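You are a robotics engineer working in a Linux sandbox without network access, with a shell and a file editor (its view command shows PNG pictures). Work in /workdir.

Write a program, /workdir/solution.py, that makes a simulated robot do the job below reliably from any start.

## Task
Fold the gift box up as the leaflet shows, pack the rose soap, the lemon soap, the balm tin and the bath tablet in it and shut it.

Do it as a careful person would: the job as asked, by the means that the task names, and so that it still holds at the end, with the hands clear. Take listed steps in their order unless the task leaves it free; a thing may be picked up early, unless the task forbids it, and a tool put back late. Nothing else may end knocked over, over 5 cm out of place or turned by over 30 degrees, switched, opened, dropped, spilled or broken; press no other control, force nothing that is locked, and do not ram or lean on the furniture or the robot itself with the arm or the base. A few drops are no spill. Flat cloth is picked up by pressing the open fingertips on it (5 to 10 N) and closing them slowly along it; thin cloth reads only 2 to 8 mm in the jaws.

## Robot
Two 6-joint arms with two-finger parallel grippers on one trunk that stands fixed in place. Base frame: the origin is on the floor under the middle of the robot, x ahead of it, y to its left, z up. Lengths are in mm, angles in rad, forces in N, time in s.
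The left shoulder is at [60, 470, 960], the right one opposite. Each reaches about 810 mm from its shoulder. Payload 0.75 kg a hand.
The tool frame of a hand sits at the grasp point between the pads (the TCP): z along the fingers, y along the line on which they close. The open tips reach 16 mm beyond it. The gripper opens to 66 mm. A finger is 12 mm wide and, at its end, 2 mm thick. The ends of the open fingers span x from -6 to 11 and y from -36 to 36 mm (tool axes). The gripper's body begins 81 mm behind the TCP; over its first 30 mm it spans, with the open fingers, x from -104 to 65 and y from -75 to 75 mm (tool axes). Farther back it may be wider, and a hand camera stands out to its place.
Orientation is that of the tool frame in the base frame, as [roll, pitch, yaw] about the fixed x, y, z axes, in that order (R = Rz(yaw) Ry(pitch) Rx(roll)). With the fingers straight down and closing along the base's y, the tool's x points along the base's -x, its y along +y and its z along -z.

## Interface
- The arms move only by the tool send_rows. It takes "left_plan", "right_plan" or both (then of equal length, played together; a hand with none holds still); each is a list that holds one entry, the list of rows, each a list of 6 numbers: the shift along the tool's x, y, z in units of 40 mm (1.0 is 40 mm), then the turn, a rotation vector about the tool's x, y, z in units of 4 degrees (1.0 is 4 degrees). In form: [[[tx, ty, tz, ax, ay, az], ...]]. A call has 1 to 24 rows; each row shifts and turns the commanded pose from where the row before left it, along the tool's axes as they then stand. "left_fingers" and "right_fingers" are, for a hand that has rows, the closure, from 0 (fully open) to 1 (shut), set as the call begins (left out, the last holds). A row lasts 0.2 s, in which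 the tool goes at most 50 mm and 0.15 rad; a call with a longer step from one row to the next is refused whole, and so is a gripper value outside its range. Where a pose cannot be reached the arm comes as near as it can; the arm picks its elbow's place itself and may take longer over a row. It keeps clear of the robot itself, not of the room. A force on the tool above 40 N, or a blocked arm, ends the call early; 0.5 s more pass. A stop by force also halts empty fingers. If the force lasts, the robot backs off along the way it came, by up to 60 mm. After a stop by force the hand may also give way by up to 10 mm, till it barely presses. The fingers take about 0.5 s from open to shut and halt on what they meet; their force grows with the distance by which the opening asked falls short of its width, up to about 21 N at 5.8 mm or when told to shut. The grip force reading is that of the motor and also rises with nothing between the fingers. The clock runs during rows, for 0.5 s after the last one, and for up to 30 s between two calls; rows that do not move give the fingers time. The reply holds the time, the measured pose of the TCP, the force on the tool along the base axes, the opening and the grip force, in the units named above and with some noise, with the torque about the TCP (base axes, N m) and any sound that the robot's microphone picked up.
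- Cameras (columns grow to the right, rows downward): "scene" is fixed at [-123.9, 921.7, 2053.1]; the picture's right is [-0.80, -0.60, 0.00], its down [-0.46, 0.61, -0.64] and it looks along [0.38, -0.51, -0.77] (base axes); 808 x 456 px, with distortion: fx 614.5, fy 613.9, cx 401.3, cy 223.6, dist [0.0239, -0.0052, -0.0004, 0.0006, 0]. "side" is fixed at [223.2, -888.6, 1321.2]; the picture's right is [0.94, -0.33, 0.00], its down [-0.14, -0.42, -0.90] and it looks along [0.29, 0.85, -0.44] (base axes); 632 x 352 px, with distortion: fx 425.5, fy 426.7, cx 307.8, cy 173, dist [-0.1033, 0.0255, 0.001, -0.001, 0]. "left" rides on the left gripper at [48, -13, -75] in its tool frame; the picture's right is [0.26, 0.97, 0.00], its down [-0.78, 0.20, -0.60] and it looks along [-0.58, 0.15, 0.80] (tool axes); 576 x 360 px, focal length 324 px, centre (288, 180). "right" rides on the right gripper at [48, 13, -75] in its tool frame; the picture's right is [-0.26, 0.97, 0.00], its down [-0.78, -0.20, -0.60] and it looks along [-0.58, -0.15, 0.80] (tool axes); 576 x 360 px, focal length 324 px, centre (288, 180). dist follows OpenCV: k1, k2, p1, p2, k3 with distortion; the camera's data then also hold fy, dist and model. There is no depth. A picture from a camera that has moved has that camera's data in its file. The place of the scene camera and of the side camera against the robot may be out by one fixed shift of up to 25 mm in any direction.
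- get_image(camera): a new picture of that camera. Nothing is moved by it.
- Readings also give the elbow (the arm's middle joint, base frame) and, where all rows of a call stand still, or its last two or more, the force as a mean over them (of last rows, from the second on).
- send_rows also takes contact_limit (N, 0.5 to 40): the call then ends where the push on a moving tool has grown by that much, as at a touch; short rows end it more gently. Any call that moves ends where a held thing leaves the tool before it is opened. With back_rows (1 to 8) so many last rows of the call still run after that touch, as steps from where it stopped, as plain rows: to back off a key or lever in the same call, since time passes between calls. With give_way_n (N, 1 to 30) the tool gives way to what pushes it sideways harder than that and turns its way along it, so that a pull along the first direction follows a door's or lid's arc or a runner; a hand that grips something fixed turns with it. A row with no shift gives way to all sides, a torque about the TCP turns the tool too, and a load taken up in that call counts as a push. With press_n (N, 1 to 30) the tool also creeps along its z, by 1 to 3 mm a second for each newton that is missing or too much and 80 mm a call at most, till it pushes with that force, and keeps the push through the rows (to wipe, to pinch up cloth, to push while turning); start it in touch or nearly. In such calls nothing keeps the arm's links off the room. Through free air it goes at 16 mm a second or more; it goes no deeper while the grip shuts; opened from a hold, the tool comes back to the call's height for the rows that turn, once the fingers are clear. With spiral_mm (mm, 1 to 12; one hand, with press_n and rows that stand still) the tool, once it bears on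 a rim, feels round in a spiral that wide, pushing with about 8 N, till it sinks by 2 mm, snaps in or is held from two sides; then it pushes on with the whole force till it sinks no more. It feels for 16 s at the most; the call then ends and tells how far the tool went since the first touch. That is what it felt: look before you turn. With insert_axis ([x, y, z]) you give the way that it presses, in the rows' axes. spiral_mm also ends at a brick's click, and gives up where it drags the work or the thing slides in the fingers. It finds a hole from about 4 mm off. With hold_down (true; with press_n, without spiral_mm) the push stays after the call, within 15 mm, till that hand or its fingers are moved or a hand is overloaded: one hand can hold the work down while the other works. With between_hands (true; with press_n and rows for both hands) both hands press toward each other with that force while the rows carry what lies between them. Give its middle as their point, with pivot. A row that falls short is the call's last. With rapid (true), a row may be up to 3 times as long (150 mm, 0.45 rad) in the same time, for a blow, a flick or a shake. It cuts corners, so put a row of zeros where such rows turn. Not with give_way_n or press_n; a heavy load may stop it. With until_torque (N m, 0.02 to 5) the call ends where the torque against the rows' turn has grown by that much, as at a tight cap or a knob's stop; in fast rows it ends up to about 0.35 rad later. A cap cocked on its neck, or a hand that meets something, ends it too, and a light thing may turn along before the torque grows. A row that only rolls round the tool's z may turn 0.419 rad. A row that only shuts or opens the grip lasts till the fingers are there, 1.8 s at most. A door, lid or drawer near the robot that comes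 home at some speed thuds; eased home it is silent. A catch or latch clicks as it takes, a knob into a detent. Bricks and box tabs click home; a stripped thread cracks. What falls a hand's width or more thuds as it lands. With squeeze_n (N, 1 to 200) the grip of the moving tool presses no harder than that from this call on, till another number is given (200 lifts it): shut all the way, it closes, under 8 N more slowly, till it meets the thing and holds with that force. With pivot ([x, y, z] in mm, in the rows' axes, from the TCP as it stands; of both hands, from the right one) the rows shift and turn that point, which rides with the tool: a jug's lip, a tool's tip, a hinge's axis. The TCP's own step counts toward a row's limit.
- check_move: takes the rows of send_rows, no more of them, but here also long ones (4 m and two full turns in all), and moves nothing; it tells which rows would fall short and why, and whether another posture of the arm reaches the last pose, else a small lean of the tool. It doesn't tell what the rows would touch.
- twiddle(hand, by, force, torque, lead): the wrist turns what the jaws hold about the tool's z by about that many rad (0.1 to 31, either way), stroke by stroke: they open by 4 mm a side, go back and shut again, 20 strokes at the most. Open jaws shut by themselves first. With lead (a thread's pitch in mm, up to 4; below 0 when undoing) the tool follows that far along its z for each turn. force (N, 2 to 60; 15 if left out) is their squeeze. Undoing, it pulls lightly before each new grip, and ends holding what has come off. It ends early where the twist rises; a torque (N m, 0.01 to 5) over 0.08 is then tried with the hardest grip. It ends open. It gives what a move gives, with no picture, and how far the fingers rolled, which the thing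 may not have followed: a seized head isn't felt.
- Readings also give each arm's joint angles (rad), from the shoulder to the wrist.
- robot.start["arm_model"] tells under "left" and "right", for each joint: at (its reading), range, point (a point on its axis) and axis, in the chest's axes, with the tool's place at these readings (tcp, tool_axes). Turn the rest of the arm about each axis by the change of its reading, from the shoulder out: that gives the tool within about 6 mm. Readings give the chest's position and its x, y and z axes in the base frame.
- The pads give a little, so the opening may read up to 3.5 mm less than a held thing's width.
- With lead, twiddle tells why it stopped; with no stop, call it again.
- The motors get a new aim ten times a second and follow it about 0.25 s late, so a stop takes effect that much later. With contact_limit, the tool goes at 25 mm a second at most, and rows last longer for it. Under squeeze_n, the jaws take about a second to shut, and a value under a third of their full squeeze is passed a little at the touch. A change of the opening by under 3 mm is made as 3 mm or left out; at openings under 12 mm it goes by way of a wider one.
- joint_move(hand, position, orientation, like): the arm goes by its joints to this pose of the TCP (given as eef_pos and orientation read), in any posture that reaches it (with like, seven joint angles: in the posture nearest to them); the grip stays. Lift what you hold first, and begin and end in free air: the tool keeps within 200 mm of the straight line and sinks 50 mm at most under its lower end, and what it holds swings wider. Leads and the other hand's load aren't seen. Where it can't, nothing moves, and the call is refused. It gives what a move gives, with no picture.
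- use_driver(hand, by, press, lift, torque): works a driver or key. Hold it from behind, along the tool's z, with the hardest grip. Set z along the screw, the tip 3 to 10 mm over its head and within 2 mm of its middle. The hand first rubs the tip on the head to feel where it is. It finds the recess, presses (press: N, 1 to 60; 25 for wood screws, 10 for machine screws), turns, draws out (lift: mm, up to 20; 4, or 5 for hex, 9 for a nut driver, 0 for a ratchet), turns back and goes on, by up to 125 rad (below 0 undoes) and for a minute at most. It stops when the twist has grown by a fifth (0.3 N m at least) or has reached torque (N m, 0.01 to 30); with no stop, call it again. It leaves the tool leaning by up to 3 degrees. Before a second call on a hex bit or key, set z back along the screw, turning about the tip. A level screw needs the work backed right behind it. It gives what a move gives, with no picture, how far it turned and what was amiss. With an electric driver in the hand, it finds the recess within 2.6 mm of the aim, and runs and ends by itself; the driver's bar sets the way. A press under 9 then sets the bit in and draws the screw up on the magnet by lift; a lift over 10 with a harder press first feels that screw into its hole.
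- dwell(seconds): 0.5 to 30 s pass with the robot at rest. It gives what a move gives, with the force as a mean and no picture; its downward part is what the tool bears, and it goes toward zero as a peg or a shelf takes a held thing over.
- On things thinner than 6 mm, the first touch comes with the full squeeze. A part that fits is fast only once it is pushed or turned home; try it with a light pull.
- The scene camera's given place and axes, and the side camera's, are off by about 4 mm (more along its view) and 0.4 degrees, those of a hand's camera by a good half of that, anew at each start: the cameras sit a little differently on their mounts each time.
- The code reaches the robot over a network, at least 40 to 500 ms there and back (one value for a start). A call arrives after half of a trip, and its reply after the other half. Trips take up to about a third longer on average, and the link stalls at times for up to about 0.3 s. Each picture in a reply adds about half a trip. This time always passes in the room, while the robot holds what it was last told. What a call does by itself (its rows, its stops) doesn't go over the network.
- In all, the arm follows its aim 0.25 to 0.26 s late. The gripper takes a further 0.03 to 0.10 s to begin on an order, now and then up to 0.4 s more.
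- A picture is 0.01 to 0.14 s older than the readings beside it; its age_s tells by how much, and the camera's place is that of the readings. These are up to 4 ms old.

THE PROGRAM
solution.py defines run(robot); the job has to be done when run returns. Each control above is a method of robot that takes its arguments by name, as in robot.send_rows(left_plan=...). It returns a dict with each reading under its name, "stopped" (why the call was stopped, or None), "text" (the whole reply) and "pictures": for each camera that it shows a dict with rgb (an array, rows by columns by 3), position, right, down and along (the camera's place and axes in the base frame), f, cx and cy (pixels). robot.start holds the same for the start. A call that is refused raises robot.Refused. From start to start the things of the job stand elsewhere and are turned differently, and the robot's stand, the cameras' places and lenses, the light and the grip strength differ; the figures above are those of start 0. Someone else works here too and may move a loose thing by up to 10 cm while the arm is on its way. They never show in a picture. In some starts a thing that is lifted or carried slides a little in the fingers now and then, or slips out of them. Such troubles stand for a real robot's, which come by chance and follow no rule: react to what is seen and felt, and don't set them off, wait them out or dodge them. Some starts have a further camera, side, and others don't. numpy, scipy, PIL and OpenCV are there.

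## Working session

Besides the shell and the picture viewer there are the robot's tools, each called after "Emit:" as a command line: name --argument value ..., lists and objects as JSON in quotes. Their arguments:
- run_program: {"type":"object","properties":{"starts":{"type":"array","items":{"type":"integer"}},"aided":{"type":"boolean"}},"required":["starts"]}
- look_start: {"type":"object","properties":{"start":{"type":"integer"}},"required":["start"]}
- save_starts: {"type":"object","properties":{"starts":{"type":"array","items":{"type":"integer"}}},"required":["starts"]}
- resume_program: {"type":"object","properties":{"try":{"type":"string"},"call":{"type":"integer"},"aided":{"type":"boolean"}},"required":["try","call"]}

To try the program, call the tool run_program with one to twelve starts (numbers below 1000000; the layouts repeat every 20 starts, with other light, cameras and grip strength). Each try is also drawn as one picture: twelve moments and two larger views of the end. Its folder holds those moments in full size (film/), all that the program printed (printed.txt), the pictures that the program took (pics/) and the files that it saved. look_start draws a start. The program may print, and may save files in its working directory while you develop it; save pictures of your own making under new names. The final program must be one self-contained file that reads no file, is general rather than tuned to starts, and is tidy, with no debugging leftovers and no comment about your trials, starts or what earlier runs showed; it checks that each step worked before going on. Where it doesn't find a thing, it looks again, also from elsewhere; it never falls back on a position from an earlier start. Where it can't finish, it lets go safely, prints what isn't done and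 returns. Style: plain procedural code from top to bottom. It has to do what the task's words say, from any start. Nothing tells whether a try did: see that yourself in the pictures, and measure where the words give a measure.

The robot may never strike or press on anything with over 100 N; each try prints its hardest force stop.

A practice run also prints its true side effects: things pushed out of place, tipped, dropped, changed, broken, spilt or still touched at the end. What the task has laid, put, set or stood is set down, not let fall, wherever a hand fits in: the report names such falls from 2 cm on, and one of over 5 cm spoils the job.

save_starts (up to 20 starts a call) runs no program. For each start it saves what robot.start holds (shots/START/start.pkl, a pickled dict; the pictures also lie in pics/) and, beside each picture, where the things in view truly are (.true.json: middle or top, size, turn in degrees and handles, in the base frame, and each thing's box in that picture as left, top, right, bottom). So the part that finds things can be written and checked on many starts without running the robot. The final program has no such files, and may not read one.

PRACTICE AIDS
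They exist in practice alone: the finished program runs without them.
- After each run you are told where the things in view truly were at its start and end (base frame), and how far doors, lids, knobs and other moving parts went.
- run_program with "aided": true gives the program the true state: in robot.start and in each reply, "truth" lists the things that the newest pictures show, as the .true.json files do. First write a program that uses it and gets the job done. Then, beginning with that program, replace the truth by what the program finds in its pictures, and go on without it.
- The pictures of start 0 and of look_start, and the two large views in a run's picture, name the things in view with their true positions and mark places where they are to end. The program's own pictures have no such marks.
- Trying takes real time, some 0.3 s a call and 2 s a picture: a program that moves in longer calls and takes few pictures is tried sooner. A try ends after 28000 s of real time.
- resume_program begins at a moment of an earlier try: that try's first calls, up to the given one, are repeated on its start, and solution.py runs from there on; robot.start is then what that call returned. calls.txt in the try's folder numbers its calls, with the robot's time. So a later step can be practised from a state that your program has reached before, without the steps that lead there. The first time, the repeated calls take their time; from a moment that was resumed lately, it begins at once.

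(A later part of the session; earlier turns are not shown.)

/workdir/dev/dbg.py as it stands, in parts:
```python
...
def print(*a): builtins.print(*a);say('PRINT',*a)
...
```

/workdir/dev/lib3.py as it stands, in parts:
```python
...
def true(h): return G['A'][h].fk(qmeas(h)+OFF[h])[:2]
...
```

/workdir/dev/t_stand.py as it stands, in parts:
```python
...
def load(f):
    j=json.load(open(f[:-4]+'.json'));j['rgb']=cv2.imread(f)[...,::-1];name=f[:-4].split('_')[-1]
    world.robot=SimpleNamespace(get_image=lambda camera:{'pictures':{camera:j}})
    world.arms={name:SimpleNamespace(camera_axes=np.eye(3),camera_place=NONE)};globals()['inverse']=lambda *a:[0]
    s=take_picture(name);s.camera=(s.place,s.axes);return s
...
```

```bash
cd /workdir && cat src/5_fold.py
```

```text
# ---------------------------------------------------------------- holding and shifting the box

def placed(panel, angles=None):
    """The rotation and shift that take a panel from the flat blank to its place in the box's frame, with some creases set anew."""
    state = world.state.copy()
    state[PART['box']] = 0
    for crease, degrees in (angles or {}).items():
        state[index(crease)] = degrees
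    Rs, ts = panel_frames(state)
    return Rs[list(PANELS).index(panel)], ts[list(PANELS).index(panel)]


def low_corner(R):
    """From the middle of a fingertip's end to its lowest corner."""
    return R[:, 0] * np.interp(R[2, 0], (-0.05, 0.05), (11, -6))


def settle(hand):
    """Takes the place where the hand has got to as the place where it should be."""
    world.arms[hand].q = inverse(world.arms[hand], *read_pose(world.reply, hand))[0]


def hold_down(hand, place, R, force=22, width=50):
    """Presses the fingertips on the card, unless they already press."""
    if presses(hand):
        return
    make_way_for(hand)
    place = place - low_corner(R)
    travel(hand, at(place + 20 * Z, R), 100, width=width)
    move(hand, [at(place + 2 * Z, R), at(place - Z, R), at(place, R, -force * Z)], step=6)
    unsettle(4, 2)


def hold_base(hand):
    if hand == 'left':
        hold_down(hand, np.array([0, 23, 3]), aim(-90, 42))
    else:
        hold_down(hand, np.array([0, -36, 3]), aim(90, 40), width=0)


def let_go(hand):
    if presses(hand):
        settle(hand)
        move(hand, [here(hand), here(hand, 8 * Z), here(hand, 70 * Z)], step=12)
        unsettle(5, 2)


def braced(hand, force, weight=22):
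    """The stop at which the hand that holds the box down also meets a sideways force."""
    return [here(hand, force=-0.6 * force * (1, 1, 0) - weight * Z)]


def box_is_at(goal, slack):
    x, y, _, yaw = world.state[PART['box']]
    return np.all(np.abs(np.subtract((x, y), goal)) < slack) and abs(yaw) < np.max(slack) / 3


def riding(hand, pose):
    """Where a hand that presses on the box will be once the box has slid to a pose (x, y, z, yaw)."""
    (p, R, _), start = here(hand), world.state[PART['box']]
    return turn(Z, pose[3] - start[3]) @ (p - start[:3]) + pose[:3], R


def drag_blank(goal):
    """Slides the flat blank square onto a place under both hands' pressed fingertips, as far at a time as they reach."""
    for _ in range(6):
        if box_is_at(goal, (np.interp(world.edge, (215, 245), (8, 14)), 15)):
            return
        for hand, place in (('left', np.array([0, 150, 3])), ('right', np.array([0, -200, 3]))):
            tools = [aim(heading_to(hand, place), tilt) for tilt in range(15, 46, 5)]
            hold_down(hand, place, next((R for R in tools if reachable(hand, at(place, R), 0.15)), tools[-1]), 9)
        start, *poses = np.linspace(world.state[PART['box']], np.r_[on_counter(*goal), 0], 16)
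        poses = [start] + [pose for pose in poses if all(reachable(hand, riding(hand, pose), 0.08) for hand in HANDS)]
        paths = {}
        for hand in HANDS:
            way = riding(hand, poses[-1])[0] - here(hand)[0]
            pull = 6 * way / max(np.linalg.norm(way), 5)
            paths[hand] = [(*riding(hand, pose), pull - 9 * Z) for pose in poses] + [(*riding(hand, poses[-1]), -9 * Z)]
        move('right', paths['right'], brace=paths['left'])
        world.state[PART['box']] = poses[-1]
        for hand in HANDS:
            let_go(hand)
        unsettle(15, 4)
        observe('right', (-20, 0, 0), aim(heading_to('right', NONE), 10), 280)
    if not box_is_at(goal, 30):
        raise Failed('the flat box would not slide')


def take_wall():
    """Pinches the front wall once it is locked, else the near side. Returns the hand and its place and orientation."""
    if world.locked:
        hand, place, R = 'left', np.array([0, 78.3, 22]), aim(-90, 8, -90)
    else:
        axes, shift = placed('near')
        hand, place, R = 'right', axes @ (-98, -35, 0) + shift, ear_pose(-1)
    make_way_for(hand)
    travel(hand, at(place - 45 * R[:, 2], R), 100, width=44)
    move(hand, [at(place, R)], step=15)
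    if grip(hand, 0) < 0.8:
        raise Failed('the wall was missed')
    return hand, place, R


def leave_wall(hand, place, R):
    grip(hand, 44, 2)
    move(hand, [at(place - 60 * R[:, 2], R)])
    unsettle(8, 5)


def carry(goal, slack):
    """Slides the box square onto a place by one of its walls."""
    for _ in range(4):
        if box_is_at(goal, slack):
            return
        for hand in HANDS:
            let_go(hand)
        hand, place, R = take_wall()
        world.state[PART['box']] = *on_counter(*goal), 0
        move(hand, [at(place, R)], step=12, rest=1)
        leave_wall(hand, place, R)
        observe(hand, place * (0.5, 0.5, 0), R)
    if not box_is_at(goal, 2 * slack):
        raise Failed('the box would not be moved')


def tilt_tray(panel, press, degrees):
    """Starts a crease from its long end: the left hand holds the flat panel down and the right tilts the rest up."""
    for hand in HANDS:
        let_go(hand)
    observe('right', (-30, -10, 0), ear_pose(-1))
    _, place, R = take_wall()
    move('right', [at(place, R, -2 * Z)])
    hold_down('left', np.array([*press, 3]), aim(-90, 42), 20, 14)
    point, axis = np.r_[PANELS[panel][1], HALF_CARD], np.r_[PANELS[panel][2], 0]

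    def stop(degrees, lift=0):
        tilt = turn(axis, -degrees)
        return at(point + tilt @ (place - point), turn(axis, -degrees / 2) @ R, lift * tilt[:, 2])

    rest = 0.55 * (degrees - 10)
    move('right', [stop(a, 2.5) for a in np.linspace(0, degrees, 8)[1:]] + [stop(degrees, 2.5)] * 2 + [stop(degrees - 10), stop(rest)], step=15)
    let_go('left')
    move('right', [stop(0)], step=10, rest=1)
    leave_wall('right', place, R)
    expect({panel: rest}, 5)


def observe(hand, target, R, distance=220, guesses=({},)):
    """Looks at the box with a hand's camera; if it is not made out, with the scene camera and then from farther off."""
    target, before = np.array(target, float), box_frame()[1]
    shot = view(hand, target, R, distance, guesses=guesses)
    if not shot or shot.misfit > 0.25:
        overview(guesses)
        shot = view(hand, target * 0.5, R, distance + 80, guesses=guesses)
    if not shot:
        raise Failed('the box was lost from sight')
    if presses(OTHER[hand]) and np.linalg.norm(box_frame()[1] - before) > 30:
        raise Failed('the box has moved')
    return shot


def each(crease, angles):
    return [{crease: degrees} for degrees in angles]


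# ---------------------------------------------------------------- sides and ears

def side_pose(s):
    """The right hand's pose for the near (-1) or the far (1) side: leaning back, its pads along the crease."""
    R = turn(X, 20) @ aim(90 + 90 * s, 6 if s > 0 else 28, 90 * s)
    return R @ turn(Z, 10 * s * np.sign(R[2, 0] * R[0, 1]))


def bend_side(name, s):
    """Gets a pad under a side's edge and pushes the side right over, so that it springs back to about upright."""
    R, start, length, radius, end = side_pose(s), angle(name), 43, 30, 163
    finger, slope = np.sign(R[0, 1] * s), np.degrees(np.arctan2(-R[2, 2], -s * R[0, 2]))
    overlap = min(length - radius, length * unit(start)[1] - 1) if s > 0 else length - radius

    def arc(degrees, effort=1):
        cos, sin = unit(degrees)
        along, normal = np.array([s * cos, 0, sin]), np.array([-s * sin, 0, cos])
        back = np.insert(unit(max(degrees, slope)), 1, 0) * (s, 1, 1)
        p = length * along - np.interp(degrees, (45, 80), (overlap, length - radius)) * back
        force = normal * np.interp(degrees, (0, 17, 35, 130, end), (0, 5, 3, 4.5, 20)) - along * np.interp(degrees, (20, 60), (5, 0))
        return at((76.5 * s, -62, 1.5 - low_corner(R)[2]) + p - 1.5 * normal, R, effort * force)

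    p, tool, _ = arc(start)
    p = p + box_frame()[0] @ (8 * s * X)
    travel('right', (p - 30 * tool[:, 2], tool, NONE), 80, finger, 50)
    move('right', [(p, tool, NONE)] + [arc(a) for a in np.r_[start:140:9, 140:end:4, end]], finger, step=6, rest=5)
    move('right', [arc(150, 0.3), arc(130, 0.5), arc(110, 0.2), arc(90, 0), arc(70, 0), at((110 * s, -62, 75), R)], finger, step=10)
    unsettle()
    expect({name: 85, name + ' front ear': -33, name + ' back ear': -33}, 10)


def fold_side(name, s):
    """The near side is begun where it overhangs the counter, the far side by tilting the blank."""
    for attempt in range(7):
        flat, angles = angle(name) < 12, (0, 20, 50, 82)
        if flat and s < 0:
            drag_blank((max(world.edge + 85, 306), max(-100, -100 + 0.9 * (world.edge - 335))))
        elif flat:
            tilt_tray(name, (93, 55), 44)
            angles = angles[1:]
        hold_down('left', np.array([-15 * s, 23, 3]), aim(-90, 42))
        observe('right', (85 * s, -25, 15), side_pose(s), guesses=each(name, angles))
        if stands(name, 79 - 1.5 * attempt):
            let_go('left')
            return
        if flat or angle(name) >= 12:
            bend_side(name, s)
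    raise Failed(f'the {name} side would not stand')


def ear_pose(end):
    return turn(X, -22 * end) @ aim(0, 0, 90 * end)


def bend_ear(hand, s, end, narrowest):
    """Swings an ear in round its upright crease and pinches it back toward its side."""
    R = ear_pose(end)
    inner = np.sign(-s * R[0, 1])

    def stop(inward, outward, up=0, lean=0):
        return at((s * (76.5 - inward), end * (78.3 + outward), 10 + up), turn(s * Y, lean) @ R)

    travel(hand, stop(-44, 38, 50, 10), 90, -inner, 54)
    move(hand, [stop(*p, 0, 10) for p in ((-44, 28), (-22, 32), (0, 38), (20, 34), (34, 18), (38, 0))], -inner, step=10)
    move(hand, [stop(34, 18, 0, 10), stop(20, 40, 15, 10), stop(15, 50, 45, 5), stop(-40, 52, 45)], -inner, step=15)
    move(hand, [stop(*p) for p in ((12, 42), (28, 28), (37, 10), (36, -4), (34, -12))], inner, step=8)
    for p, width, rest in (((-3, -16), 42, 0), ((-2, -28), 28, 0), ((-2, -32), narrowest, 1), ((-2, -28), 28, 0), ((-6, -16), 46, 0)):
        move(hand, [stop(*p)], -inner, width, step=5, rest=rest)
    move(hand, [stop(-10, -10), stop(-10, 16), stop(-10, 30, 55)], -inner, step=10)
    unsettle()


def fold_ears(hand, end):
    """Folds in both back ears (end -1) or both front ears (end 1)."""
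    hold_base(OTHER[hand])
    for side, s in (('near', -1), ('far', 1)):
        name = side + (' front ear' if end > 0 else ' back ear')
        for attempt in range(4):
            observe(hand, (50 * s, 80 * end, 25), ear_pose(end), guesses=each(name, (-33, 0, 30, 60, 85)))
            if stands(name, 76 - 3 * attempt):
                break
            bend_ear(hand, s, end, 12)
            expect({name: 85}, 10)
        else:
            raise Failed(f'the {name} would not stay in')


# ---------------------------------------------------------------- the front wall

FRONT, LOCKED, SPRUNG = ('front', 'top', 'inner'), (89, 84, 95), (46, 60, 50)


def front_stop(y, z, tilt, force=(0, 0)):
    """A stop of the left hand over the box's middle line; its finger -1 is the one toward the back."""
    return at((0, y, z), aim(-90, tilt, -90), np.array([0, *force]))


def front_fold():
    return angle('top') + angle('inner')


def on_inner(front, fold, off=1.5, along=31):
    """A point (y, z) on the inner wall's outer face."""
    return ((81.5, 1.5) + 43.1 * unit(front) + 6.6 * unit(front + min(0.85 * fold, 90))
            + along * unit(front + fold) + off * unit(front + fold - 90))


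def raise_front():
    """Pushes the front wall up against the ears, then overbends the top crease by pressing ever closer beside it."""
    def stop(centre, radius, degrees, push):
        return front_stop(*(centre + radius * unit(degrees) + 3.5 * unit(degrees - 90)), 35, push * unit(degrees + 90))

    def lever(degrees):  # long while the push is level, since the ears bear little
        return np.interp(degrees + front_fold(), (110, 150, 170), (38, 20, 14))

    def beside_top(front, degrees, push):
        return stop((81.5, 1.5) + 43.1 * unit(front), lever(degrees), degrees, push)

    travel('left', front_stop(200, 45, 35), 80, width=0)
    move('left', [front_stop(188, 4, 35), front_stop(166, 6, 35), front_stop(158, 18, 35, (-2, 2))]
         + [stop((81.5, 1.5), radius, a, 2.5) for a, radius in np.linspace((30, 76), (88, 43 + lever(88)), 5)], step=8)
    for way, push in ((((91, 110, 4), (91, 120, 5), (91, 130, 6), (91, 140, 8), (91, 150, 12)), 6),
                      (((91, 165, 15), (88, 178, 17), (75, 176, 18)), 2),
                      (((62, 169, 18), (52, 163, 18)), 6), (((42, 157, 18),), 6), (((32, 151, 17),), 6)):
        move('left', [beside_top(*a) for a in way], step=3, rest=1, brace=braced('right', -push * Y))
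        if felt_tip('left')[2] < 33:
            break
    move('left', [beside_top(40, 120, 0), front_stop(135, 82, 35)], step=8, brace=braced('right', NONE))
    unsettle()
    expect({'front': 40, 'top': 62}, 8)


def pinch_front():
    """Shuts the jaws on the rolled wall. Where they bear too high to drive its tabs along the base, they take it anew lower down."""
    for attempt in range(3):
        if attempt:
            eased = 49 - 2 * attempt
            move('left', [front_stop(eased, 24, 0)], -1, 87 - eased, step=4, rest=1)
            for y in (eased + 1, 54, 60, 67, 73):
                move('left', [front_stop(y, 14, 0, (0, -10))], -1, 85 - y, step=4)
        move('left', [front_stop(78, 13, 0)], 0, 0, step=4, rest=2)
        if world.reply['left_opening'] < 13:
            return
    raise Failed('the inner wall has jammed')


def press_tabs(clicks):
    """Drags the pinched wall downward till both tabs have clicked, and lets go of it."""
    for _ in range(3):
        if world.clicks >= clicks + 2:
            break
        grip('left', 18)
        move('left', [front_stop(78.3, 28, 0)], step=8)
        grip('left', 0, 5, squeeze_n=9)
        move('left', [front_stop(78.3, 28, 0, (0, -20)), front_stop(78.3, 12, 0, (0, -22))], step=4)
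        grip('left', 0, squeeze_n=200)
        move('left', [front_stop(78.3, 12, 0)])
    grip('left', 30)
    move('left', [front_stop(78.3, 80, 0)])


def draw_front_up():
    """Stands the front wall up with the finger that bears on the inner wall."""
    front, fold = angle('front'), front_fold()
    upright = np.interp(front, (37, 45), (90, 85))  # a wall that springs back little would overshoot and push the ears in

    def stop(front, fold, tilt, push, off=1.5, along=31):
        return front_stop(*on_inner(front, fold, off, along), tilt, push * unit(front + fold + 90))

    p, R, _ = stop(front, fold, 30, 0, 16, 20)
    travel('left', (p + 40 * Z, R, NONE), 110, -1, 50)
    move('left', [(p, R, NONE)] + [stop(front + share * (upright - 3 - front), fold + share * max(70 - fold, 0), 30, 3 * share, 1.5, along)
                                   for share, along in ((0, 20), (0.35, 19), (0.7, 22), (1, 28))], -1, step=8)
    move('left', [stop(upright - 1, max(fold, 75), 28, 5), stop(upright, 92, 20, 6)], -1, 43, step=5, rest=1)


def push_front_up():
    """Stands the front wall up from behind, since an inner wall that is bent already would be pressed into the ears."""
    travel('left', front_stop(135, 60, 35), 110, 1, FULL_WIDTH)
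    move('left', [front_stop(135, 20, 35), front_stop(112, 24, 35, (-1, -1)), front_stop(84, 27, 35, (-4, -3))], 1, step=8)
    move('left', [front_stop(84, 27, 35, (-4, -3))], 1, 43, rest=1)
    move('left', [front_stop(84, 30, 20, (-3, -7))], 1, step=5, rest=1)


def sweep_front():
    """Leads the inner wall round. Where it rides on the ears, the finger eases off so that they spring back."""
    def sweep(*stages):
        for fold, tilt in stages:
            y, z = on_inner(90, fold)
            move('left', [front_stop(y, z, tilt, (0, -12))], -1, (84 - y) / unit(tilt)[0], step=4)

    for attempt in range(4):
        if attempt:
            move('left', [front_stop(47 + attempt, 40, 8), front_stop(47 + attempt, 52, 20)], -1, 43, step=5, rest=1)
        sweep((110, 8), (125, 0), (140, 0))
        if felt_tip('left', -1)[2] < 27:
            break
    sweep((155, 0), (168, 0), (180, 0))


def roll_front():
    """Rolls the inner wall over the ears with one finger while the other backs the wall, and pinches its tabs home."""
    clicks = world.clicks
    (draw_front_up if front_fold() < 82 else push_front_up)()
    if felt_tip('left', -1)[2] > on_inner(90, 92)[1] + 4:  # the finger has slipped over the edge
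        move('left', [front_stop(60, 90, 20)], -1, step=8)
        unsettle()
        expect(dict(front=35, top=65), 10)
        return
    sweep_front()
    pinch_front()
    press_tabs(clicks)
    unsettle()
    expect(dict(zip(FRONT, LOCKED if world.clicks > clicks else SPRUNG)), 6)


def fold_front():
    stages = (0, 0, 0), (14, 0, 0), (46, 5, 0), (46, 32, 2), (40, 62, 2), (50, 33, 67), SPRUNG, LOCKED
    guesses = [dict(zip(FRONT, angles)) for angles in stages]
    for attempt in range(7):
        if angle('front') < 7:
            tilt_tray('front', (0, 101), 35)
        hold_base('right')
        observe('left', (-15, 90, 20), turn(Y, -15) @ aim(-90, 20, -90), 290, guesses)
        if world.clicks and angle('front') > 80 and front_fold() > 160:
            world.locked = dict(zip(FRONT, LOCKED)) | dict.fromkeys(('near', 'far', 'near front ear', 'far front ear'), 89)
            let_go('right')
            return
        if angle('front') > 25 and angle('top') > 52 - 3 * attempt:
            roll_front()
        elif angle('front') >= 7:
            raise_front()
    raise Failed('the front wall would not lock')
```

```bash
cd /workdir && for s in 135 138 139; do echo == $s; cat runs/142_start$s/printed.txt; ls runs/142_start$s; ls runs/142_start$s/pics | wc -l; wc -l runs/142_start$s/calls.txt; done; cat dev/t_lay.py; cat dev/b.sh; cat dev/dbg.py
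```

```text
== 135
Stopped, since the rose soap is out of reach. Not done: making room, the near side, the far side, the back ears, the front ears, the front wall, the back wall, the near wing, the far wing, the flap, packing, shutting
calls.txt
film
film.png
pics
printed.txt
solution.py
48
62 runs/142_start135/calls.txt
== 138
Stopped, since the balm tin was not found. Not done: packing, shutting
calls.txt
film
film.png
pics
printed.txt
solution.py
176
427 runs/142_start138/calls.txt
== 139
Stopped, since the right hand cannot reach [ 327. -273.  969.]. Not done: the flap, packing, shutting
calls.txt
film
film.png
pics
printed.txt
solution.py
112
369 runs/142_start139/calls.txt
def test(robot):
    D.say=1;D.ang={};D.box=None;D.things={};note(robot.start)
    for c in ('scene','left','right'): robot.get_image(camera=c)
    for h in HANDS:
        world.arms[h].width=robot.start[h+'_opening'];world.arms[h].force=NONE;take_over(h);settle(h)
    grip('left',66,squeeze_n=200);move('left',[here('left',60*Z)])
    if not D.box or 'gift box' not in D.things: robot.get_image(camera='scene')
    world.state[PART['box']][:2]=D.box[:2];world.state[PART['box']][3]=D.box[2]
    for n in THINGS:
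        if n in D.things and D.things[n]['centre'][2]<853: world.things[n]=on_counter(*D.things[n]['centre'][:2]),(D.things[n]['yaw'] if 'soap' in n else None)
    if FOLDED:
        world.locked = dict(zip(FRONT, LOCKED)) | dict.fromkeys(('near', 'far', 'near front ear', 'far front ear'), 89)
        expect(world.locked|{'near back ear':89,'far back ear':89,'back':22,'lid':19,'flap':51,'near wing':94,'far wing':94},3);unsettle()
    D.tries=1;things()
    try: find_things([NAME],200)
    finally: things()
    rest_from(*((11,12) if FOLDED else (1,2)));things();final()
_lf=lay_flat;_ss=spot_standing
def lay_flat(n,p): say('-- lay_flat',n,p);r=_lf(n,p);say('->',r,D.things.get(n,{}).get('centre'));return r
def spot_standing(sh,n,*a): r=_ss(sh,n,*a);say('   standing?',len(sh),n,r,D.things.get(n,{}).get('centre'));return r
#!/bin/sh
# usage: b.sh [ck.pkl] < test code
cd /workdir
cat src/*.py dev/dbg.py > solution.py
python3 -c "
import sys,zlib,base64
print('CK=%r'%(base64.b64encode(zlib.compress(open(sys.argv[1],'rb').read())) if len(sys.argv)>1 else None))" $1 >> solution.py
cat >> solution.py
python3 -m py_compile solution.py
# ======== development only
import pickle,zlib,base64,builtins,traceback
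np.set_printoptions(precision=1,suppress=True,linewidth=200)
_f=open('out.txt','w');D=SimpleNamespace(n=0,ang={},say=1,box=None,things={},loads=[],shots=[],res=None,pend='')
def say(*a): builtins.print(*a,file=_f,flush=True)
def print(*a): builtins.print(*a);say('PRINT',*a)
SIM={'front wall':'front','wall top':'top','inner wall':'inner','back wall':'back','lid':'lid','lid flap':'flap','left side':'far','right side':'near','left front ear':'far front ear','right front ear':'near front ear','left back ear':'far back ear','right back ear':'near back ear','left lid wing':'far wing','right lid wing':'near wing'}
def short(n): return n if ' ' not in n else ''.join(w[0] for w in n.split())
def note(r):
    D.fresh={}
    for x in r.get('truth') or []:
        D.things[x['name']]=x
        if x['name']=='gift box':
            b=(*x['centre'][:2],x['yaw']%360-180,x['tilt'])
            if D.box is None or np.abs(np.array(b)-D.box).max()>1.5: D.box=b;D.pend+=' box(%.0f,%.0f y%.0f t%.0f)'%b
        elif x['name'][9:] in SIM and 'now' in x:
            n=SIM[x['name'][9:]];D.fresh[n]=x['now']
            if abs(x['now']-D.ang.get(n,0))>1.5: D.ang[n]=x['now'];D.pend+=f" {short(n)}={x['now']:.0f}"
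def pend(): s=D.pend;D.pend='';return s
class Spy:
    def __init__(s,robot): s.r=robot;s.start=robot.start;s.Refused=robot.Refused
    def __getattr__(s,k):
        def call(**a):
            D.n+=1;r=getattr(s.r,k)(**a);note(r)
            if k=='get_image': D.pic=r['pictures'][a['camera']]
            else:
                ex=[l for l in r['text'].split('\n') if l.strip() and ('reach' in l or not l.startswith(('left','right','time','chest','truth')))]
                ex=[l for l in ex if not l.startswith('stops so far')]
                if ex: D.pend+=' !!'+' '.join(ex)[:160]
            return r
        return call
_move,_look,_grip,_fit,_take=move,look,grip,fit,take_picture
def move(hand,stops,finger=0,width=None,step=25,*a,**k):
    try: _move(hand,stops,finger,width,step,*a,**k)
    finally:
        for h in HANDS:
            arm=world.arms[h];r=world.reply;q=inverse(arm,*read_pose(r,h))[0];p,_,pts,ax=forward(arm,q)
            D.loads.append((h,q,inverse(arm,*arm.sent)[0],-(np.sum(np.cross(p-pts,r[h+'_wrist_force'])*ax,1)/1000+ax@r[h+'_torque']),arm.force,arm.drift,r[h+'_wrist_force']))
        w=in_box(stops[-1][0]);e=felt_tip(hand,finger)-w
        if D.say and (step<20 or D.pend or np.abs(e).max()>6): say(f"{D.n} {hand[0]}{w.round().astype(int).tolist()} e{e.round().astype(int).tolist()} o{world.reply[hand+'_opening']:.0f}".replace(', ',' ')+pend())
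def grip(hand,width,*a,**k):
    r=_grip(hand,width,*a,**k)
    if D.say: say(f'{D.n} grip {hand[0]} {width:.0f}->{r:.1f}'+pend())
    return r
def fit(*a,**k):
    r=_fit(*a,**k);D.res.append(r) if D.res is not None else 0;return r
def take_picture(name):
    D.shot=_take(name);D.shots.append((D.n,name,D.pic,world.state.copy(),world.cov.copy(),dict(D.ang),dict(D.fresh),world.arms[name].force if name in HANDS else NONE));return D.shot
def overlay(shot,state):
    im=np.ascontiguousarray(shot.rgb[...,::-1].clip(0,255).astype(np.uint8));pa,fl,px,nr,cut=visible_rim(shot,state)
    if len(px):
        o,f=match_rim(shot,px,nr,cut,3)
        for u,g in zip(px,f&(np.abs(o)<1.5)): cv2.circle(im,tuple(int(v) for v in np.round(u)),1,(0,255,255) if g else (0,0,255),-1)
    return im
def look(name,*a,**k):
    D.res=[];b=world.state[PART['box']].copy();s=_look(name,*a,**k);r=max(D.res,key=lambda r:r.score)
    d=' '.join(f'{short(n)}={angle(n):.0f}/{v:.0f}' for n,v in D.fresh.items() if abs(angle(n)-v)>3.5)
    say(f"{D.n} LOOK {name} {'' if s else 'FAILED '}n{len(D.res)} hits{r.hits} {r.share:.2f} m{r.misfit:.2f} s{sorted(round(x.score) for x in D.res)[::-1][:3]} {world.state[PART['box']]} {d}"+pend())
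    cv2.imwrite(f'ov_{D.n:03d}.jpg',overlay(D.shot,world.state));D.res=None;return s
def peek(c='side'):
    c=c if c in world.robot.start['pictures'] or CK else 'scene'
    r=world.robot.get_image(camera=c);cv2.imwrite(f'ov_{D.n:03d}.jpg',np.asarray(r['pictures'][c]['rgb'])[...,::-1]);say(D.n,'peek'+pend())
def angles(): say('   ',' '.join(f'{short(k)}={v:.0f}({angle(k):.0f})' for k,v in D.ang.items()))
def checkpoint(name):
    say('== checkpoint',name,'call',D.n);pickle.dump(({k:v for k,v in vars(world).items() if k not in('robot','reply')},D.n,D.ang,D.box),open(f'ck_{name}.pkl','wb'))
_s=open('sum.txt','w');D.c=[];D.tries=3
def brief(*a): builtins.print(*a,file=_s,flush=True);say('##',*a)
def counted(name,tag):
    f=globals()[name]
    def g(*a,**k): D.c.append(tag);say('--',name,*[x for x in a if isinstance(x,(str,int))]);return f(*a,**k)
    globals()[name]=g
for _n,_t in dict(lift_lid='L',tilt_tray='t',bend_side='S',bend_ear='E',raise_front='R',roll_front='O',raise_back='B',twist_wing='T',crush_wing='C',twist_flap='F',pick='p',find_things='f',tuck_lid='U',press_lid='P').items(): counted(_n,_t)
_Failed=Failed
class Failed(_Failed):
    def __init__(s,m): super().__init__(m);D.c.append(f"<{D.n}:{m.replace('a hand was stopped (stopped in ','')[:55]}>");say('FAILED',m)
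_do=do;_run=run;_begin=begin
def do(place,step,arguments):
    D.c=[];n=D.n;r=_do(place,step,arguments,D.tries);k=[i for i,s in enumerate(STEPS) if s[2] is step and s[3]==arguments][0]
    brief(f"{k}@{D.n}:{''.join(D.c)}");checkpoint(str(k+1));return r
def rest_from(k,to=99):
    for name,*step in STEPS[k:to]:
        if do(*step): return
def final():
    a=D.ang;bad={short(k):round(v) for k,v in a.items() if abs(v-dict(top=83,inner=96).get(k,90))>3}
    brief('END t%d'%world.reply['time_s'],'back %.0f lid %.0f flap %.0f'%tuple(a.get(k,0) for k in('back','lid','flap')),bad)
def test(robot):
    _run(robot);final()
def run(robot):
    robot=Spy(robot);note(robot.start)
    try:
        if CK:
            w,D.n,D.ang,D.box=pickle.loads(zlib.decompress(base64.b64decode(CK)));vars(world).update(w);world.robot=robot;world.reply=robot.start
        test(robot)
    except Exception: brief(traceback.format_exc()[-900:]);peek('scene')
    pickle.dump(D.loads,open('loads.pkl','wb'))
    pickle.dump((vars(world).get('arms'),D.shots),open('shots.pkl','wb'))
def things():
    for n in THINGS: say('  ',n,world.things[n][0],world.things[n][1] and round(world.things[n][1]),D.things.get(n,{}).get('centre'),D.things.get(n,{}).get('yaw'))
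```

View /workdir/runs/142_start135/film.png

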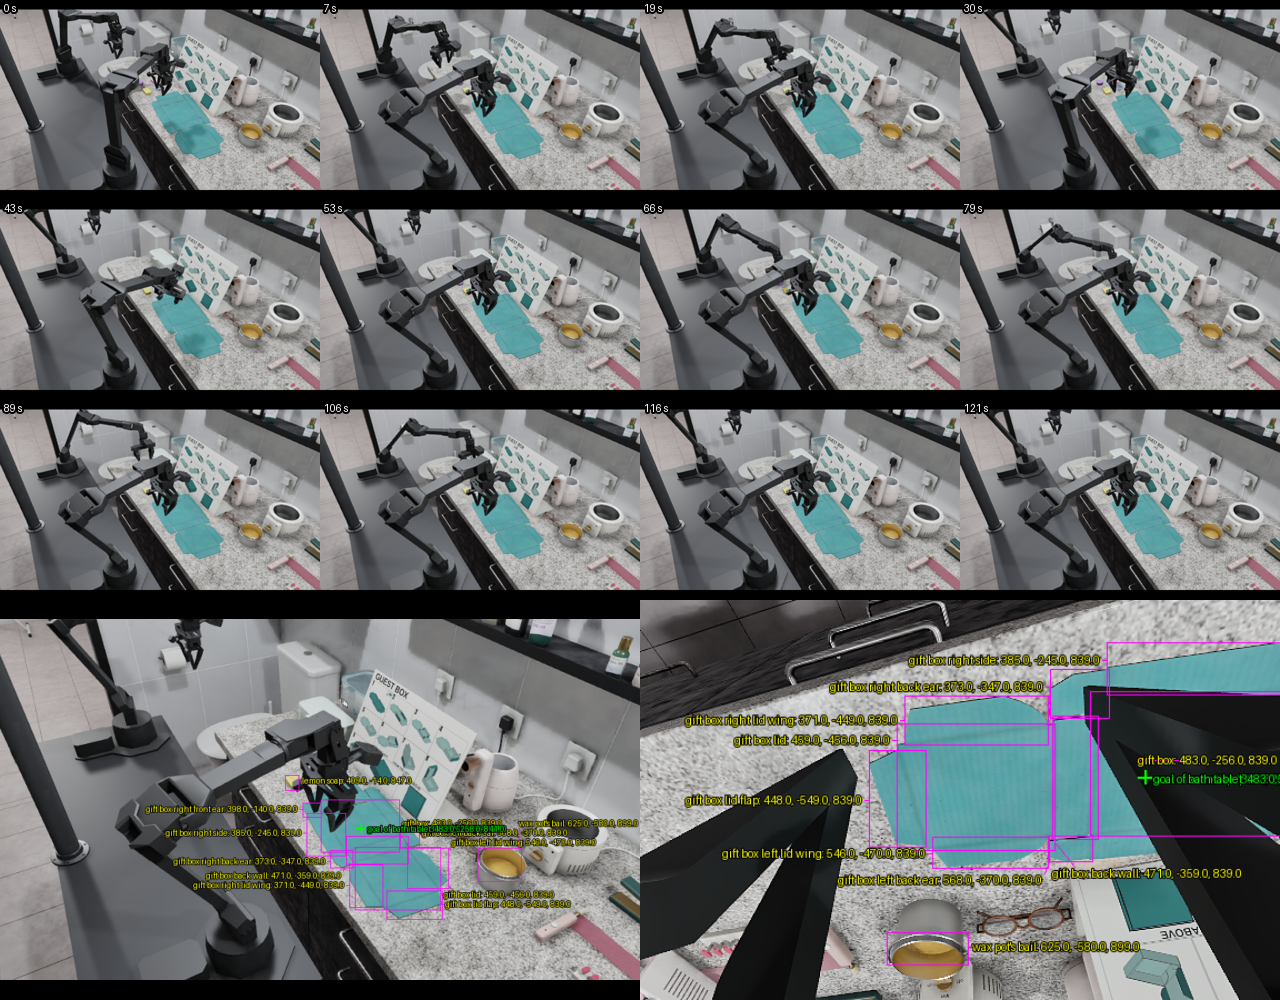

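```bash
cd /workdir && tail -32 runs/142_start135/calls.txt | cut -c1-220; ls runs/142_start135/pics | grep png; cat dev/pm.py
```

```text
31 63.0 s send_rows
32 66.3 s send_rows
33 70.4 s send_rows
34 71.8 s send_rows
35 73.1 s send_rows
36 75.3 s send_rows
37 75.5 s get_image
38 78.6 s send_rows
39 84.1 s send_rows
40 85.8 s send_rows
41 87.1 s send_rows
42 89.0 s send_rows
43 89.1 s get_image
44 92.9 s send_rows
45 93.0 s get_image
46 96.6 s send_rows
47 96.8 s get_image
48 100.3 s send_rows
49 100.5 s get_image
50 106.5 s send_rows
51 107.7 s send_rows
52 107.9 s get_image
53 109.2 s send_rows
54 111.5 s send_rows
55 115.4 s send_rows
56 116.2 s send_rows
57 116.4 s get_image
58 117.5 s send_rows
59 118.4 s send_rows
60 118.5 s get_image
61 119.6 s send_rows
62 120.5 s send_rows
000_left.png
000_right.png
000_scene.png
000_side.png
003_scene.png
006_left.png
010_left.png
014_left.png
016_left.png
021_right.png
025_right.png
029_right.png
032_right.png
034_scene.png
036_left.png
039_left.png
048_left.png
056_left.png
059_left.png
062_left.png
064_left.png
068_left.png
074_scene.png
077_scene.png
import sys,glob,cv2,numpy as np,os
# pm.py RUN cols scale lo hi : montage of the program's own pictures
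d=glob.glob('/workdir/runs/'+sys.argv[1]+'*')[0];cols=int(sys.argv[2]);sc=float(sys.argv[3]);lo,hi=map(int,sys.argv[4:6]);ims=[]
for f in sorted(glob.glob(d+'/pics/*.png')):
    n=os.path.basename(f)
    if lo<=int(n[:3])<=hi:
        im=cv2.resize(cv2.imread(f),(int(576*sc),int(360*sc)),interpolation=cv2.INTER_AREA);cv2.putText(im,n[:-4],(2,16),0,.55,(255,0,255),2);ims.append(im)
ims+=[ims[0]*0]*(-len(ims)%cols);cv2.imwrite('/workdir/v/a.png',np.vstack([np.hstack(ims[i:i+cols]) for i in range(0,len(ims),cols)]))
```

```bash
cd /workdir && python3 dev/pm.py 142_start135 3 0.7 34 77
```

```text
(no output)
```

View /workdir/v/a.png

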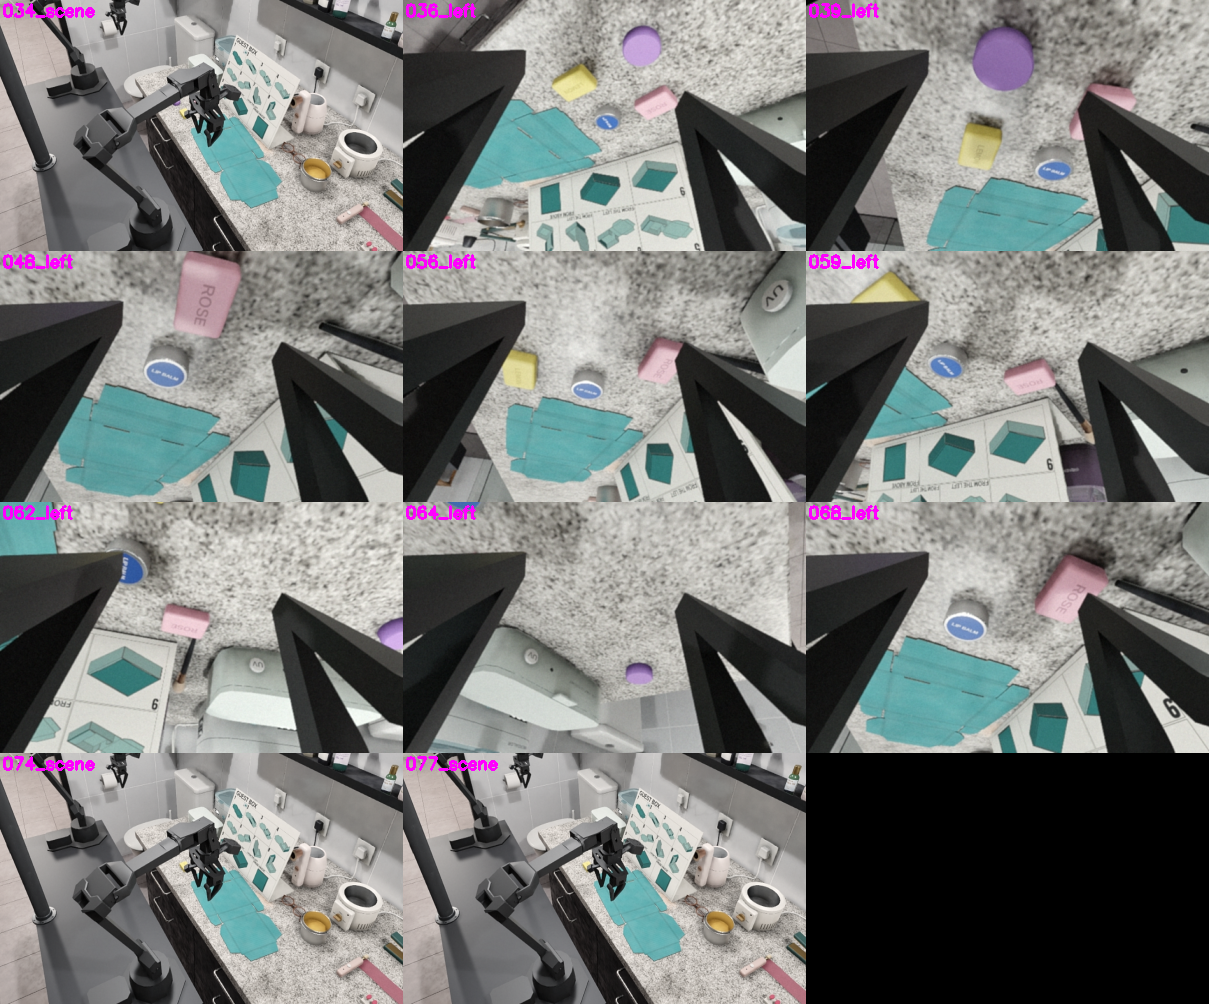

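```bash
cd /workdir && ls shots | head -40 | tr '\n' ' '; cat dev/fake.py | head -40; python3 - <<'E'
import json,glob
f=sorted(glob.glob('/workdir/shots/15/**/*.true.json',recursive=True))
print(f)
print(json.load(open(f[0])) if f else '')
E
```

```text
0 1 10 11 12 13 14 15 16 17 18 19 2 3 4 5 6 7 8 9 """fake robot: follows its commands exactly; pictures are blank"""
import numpy as np,pickle
from scipy.spatial.transform import Rotation
class Fake:
    class Refused(Exception): pass
    def __init__(s,st): s.start=st;s.r={k:v for k,v in st.items() if k not in('pictures','arm_model')};s.r['stopped']=None;s.r['text']='';s.rows=0;s.calls=0
    def joint_move(s,**k): return dict(s.r)
    def dwell(s,**k): return dict(s.r)
    def get_image(s,camera): return dict(pictures={camera:s.start['pictures'][camera]})
    def send_rows(s,**k):
        s.calls+=1
        for h in('left','right'):
            if h+'_plan' not in k: continue
            p=np.array(s.r[h+'_eef_pos'],float);R=Rotation.from_euler('xyz',s.r[h+'_orientation']);rows=k[h+'_plan'][0];assert 0<len(rows)<=24
            for row in rows:
                row=np.array(row,float);assert np.linalg.norm(row[:3])*40<=50 and np.linalg.norm(row[3:])*np.radians(4)<=.15
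                p=p+R.apply(row[:3]*40);R=R*Rotation.from_rotvec(row[3:]*np.radians(4))
            s.r[h+'_eef_pos']=list(p);s.r[h+'_orientation']=list(R.as_euler('xyz'))
            if h+'_fingers' in k: s.r[h+'_opening']=66*(1-k[h+'_fingers'])
        s.rows+=len(rows);return dict(s.r)
['/workdir/shots/15/pics/000_left.true.json', '/workdir/shots/15/pics/000_right.true.json', '/workdir/shots/15/pics/000_scene.true.json', '/workdir/shots/15/pics/000_side.true.json']
{'time_s': 0.0, 'things': [{'name': 'gift box', 'centre': [483.0, -256.0, 839.0], 'size': [153.0, 163.0, 3.0], 'yaw': 173.0, 'tilt': 0, 'foot_top_z': [838.0, 841.0]}, {'name': 'rose soap', 'centre': [501.0, 58.0, 847.0], 'size': [52.0, 36.0, 18.0], 'yaw': -84.0, 'tilt': 0, 'foot_top_z': [838.0, 856.0], 'box': [142, 166, 197, 205]}, {'name': 'gift box inside', 'top': [483.0, -258.0, 841.0], 'size': [126.0, 126.0], 'yaw': 173.0}, {'name': 'lemon soap', 'centre': [409.0, -14.0, 847.0], 'size': [52.0, 36.0, 18.0], 'yaw': -92.0, 'tilt': 0, 'foot_top_z': [838.0, 856.0], 'box': [38, 52, 117, 89]}, {'name': 'balm tin', 'centre': [491.0, -19.0, 847.0], 'size': [41.0, 41.0, 18.0], 'yaw': -10.0, 'tilt': 0, 'foot_top_z': [838.0, 856.0]}, {'name': 'bath tablet', 'centre': [410.0, 87.0, 847.0], 'size': [42.0, 42.0, 18.0], 'yaw': -19.0, 'tilt': 0, 'foot_top_z': [838.0, 856.0], 'box': [181, 81, 231, 133]}, {'name': 'gift box right side', 'centre': [385.0, -245.0, 839.0], 'moves': 'turns', 'axis': [0.12, 0.99, 0.0], 'pivot': [407.0, -247.0, 839.0], 'now': 0.0, 'shut_open': [90.0, 0.0]}, {'name': 'gift box right front ear', 'centre': [398.0, -140.0, 839.0], 'handles': [[405.0, -120.0, 839.0]], 'moves': 'turns', 'axis': [0.99, -0.12, 0.0], 'pivot': [394.0, -167.0, 839.0], 'now': -0.0, 'shut_open': [90.0, 0.0]}, {'name': 'gift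 box right back ear', 'centre': [373.0, -347.0, 839.0], 'handles': [[375.0, -365.0, 839.0]], 'moves': 'turns', 'axis': [-0.99, 0.12, 0.0], 'pivot': [376.0, -322.0, 839.0], 'now': 0.0, 'shut_open': [90.0, 0.0]}, {'name': 'gift box front wall', 'centre': [495.0, -154.0, 839.0], 'moves': 'turns', 'axis': [0.99, -0.12, 0.0], 'pivot': [493.0, -175.0, 839.0], 'now': -0.0, 'shut_open': [90.0, 0.0]}, {'name': 'gift box wall top', 'centre': [498.0, -129.0, 839.0], 'moves': 'turns', 'axis': [0.99, -0.12, 0.0], 'pivot': [498.0, -133.0, 839.0], 'now': 0.0, 'shut_open': [90.0, 0.0]}, {'name': 'gift box back wall', 'centre': [471.0, -359.0, 839.0], 'moves': 'turns', 'axis': [-0.99, 0.12, 0.0], 'pivot': [473.0, -337.0, 839.0], 'now': -0.0, 'shut_open': [90.0, 0.0]}, {'name': 'gift box inner wall', 'centre': [501.0, -105.0, 839.0], 'handles': [[503.0, -92.0, 839.0]], 'moves': 'turns', 'axis': [0.99, -0.12, 0.0], 'pivot': [499.0, -126.0, 839.0], 'now': 0.0, 'shut_open': [90.0, 0.0]}, {'name': 'gift box right lid wing', 'centre': [371.0, -449.0, 839.0], 'handles': [[359.0, -457.0, 839.0]], 'moves': 'turns', 'axis': [0.12, 0.99, 0.0], 'pivot': [387.0, -448.0, 839.0], 'now': 0.0, 'shut_open': [90.0, 0.0]}, {'name': 'gift box left side', 'centre': [580.0, -268.0, 839.0], 'moves': 'turns', 'axis': [-0.12, -0.99, 0.0], 'pivot': [559.0, -266.0, 839.0], 'now': 0.0, 'shut_open': [90.0, 0.0]}, {'name': 'UV steriliser start button', 'centre': [594.0, 150.0, 868.0], 'handles': [[592.0, 150.0, 868.0]], 'moves': 'slides', 'axis': [1.0, 0.0, 0.0], 'now': -0.0, 'shut_open': [0.0, 2.0], 'box': [236, 264, 254, 279]}]}
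```

```bash
cd /workdir && ls runs/142_start138/pics | grep png | tail -24 | tr '\n' ' '; tail -60 runs/142_start138/calls.txt | tr '\n' ';' | cut -c1-2000
```

```text
425_left.png 427_left.png 429_left.png 431_left.png 433_left.png 435_left.png 437_scene.png 439_left.png 441_left.png 443_left.png 445_scene.png 449_scene.png 451_left.png 454_left.png 456_left.png 458_left.png 460_left.png 462_left.png 464_left.png 466_scene.png 468_left.png 470_left.png 472_left.png 474_scene.png 368 823.8 s send_rows;369 824.6 s send_rows;370 824.6 s get_image;371 827.4 s send_rows;372 827.5 s get_image;373 833.7 s send_rows;374 834.5 s send_rows;375 834.5 s get_image;376 837.0 s send_rows;377 837.1 s get_image;378 840.7 s send_rows;379 840.8 s get_image;380 845.0 s send_rows;381 845.1 s get_image;382 848.3 s send_rows;383 848.4 s get_image;384 853.0 s send_rows;385 853.0 s get_image;386 856.8 s send_rows;387 856.9 s get_image;388 860.3 s send_rows;389 860.3 s get_image;390 862.5 s send_rows;391 862.5 s get_image;392 864.2 s send_rows;393 864.3 s get_image;394 869.0 s send_rows;395 869.1 s get_image;396 871.1 s send_rows;397 873.9 s send_rows;398 874.7 s send_rows;399 874.8 s get_image;400 877.5 s send_rows;401 877.6 s get_image;402 883.6 s send_rows;403 884.4 s send_rows;404 884.5 s get_image;405 887.0 s send_rows;406 887.0 s get_image;407 890.9 s send_rows;408 890.9 s get_image;409 895.1 s send_rows;410 895.2 s get_image;411 898.4 s send_rows;412 898.5 s get_image;413 903.1 s send_rows;414 903.1 s get_image;415 906.9 s send_rows;416 906.9 s get_image;417 910.3 s send_rows;418 910.3 s get_image;419 912.5 s send_rows;420 912.5 s get_image;421 914.2 s send_rows;422 914.3 s get_image;423 919.0 s send_rows;424 919.0 s get_image;425 921.3 s send_rows;426 924.1 s send_rows;427 924.9 s send_rows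;
```

```bash
cd /workdir && python3 dev/pm.py 142_start138 3 0.75 385 424; ls runs/142_start138/pics | grep png | tail -42 | head -20 | tr '\n' ' '
```

```text
348_right.png 350_right.png 361_right.png 371_left.png 373_left.png 377_left.png 384_left.png 386_left.png 394_left.png 397_left.png 406_left.png 408_scene.png 410_left.png 412_left.png 414_left.png 416_scene.png 420_scene.png 422_left.png 425_left.png 427_left.png 
```

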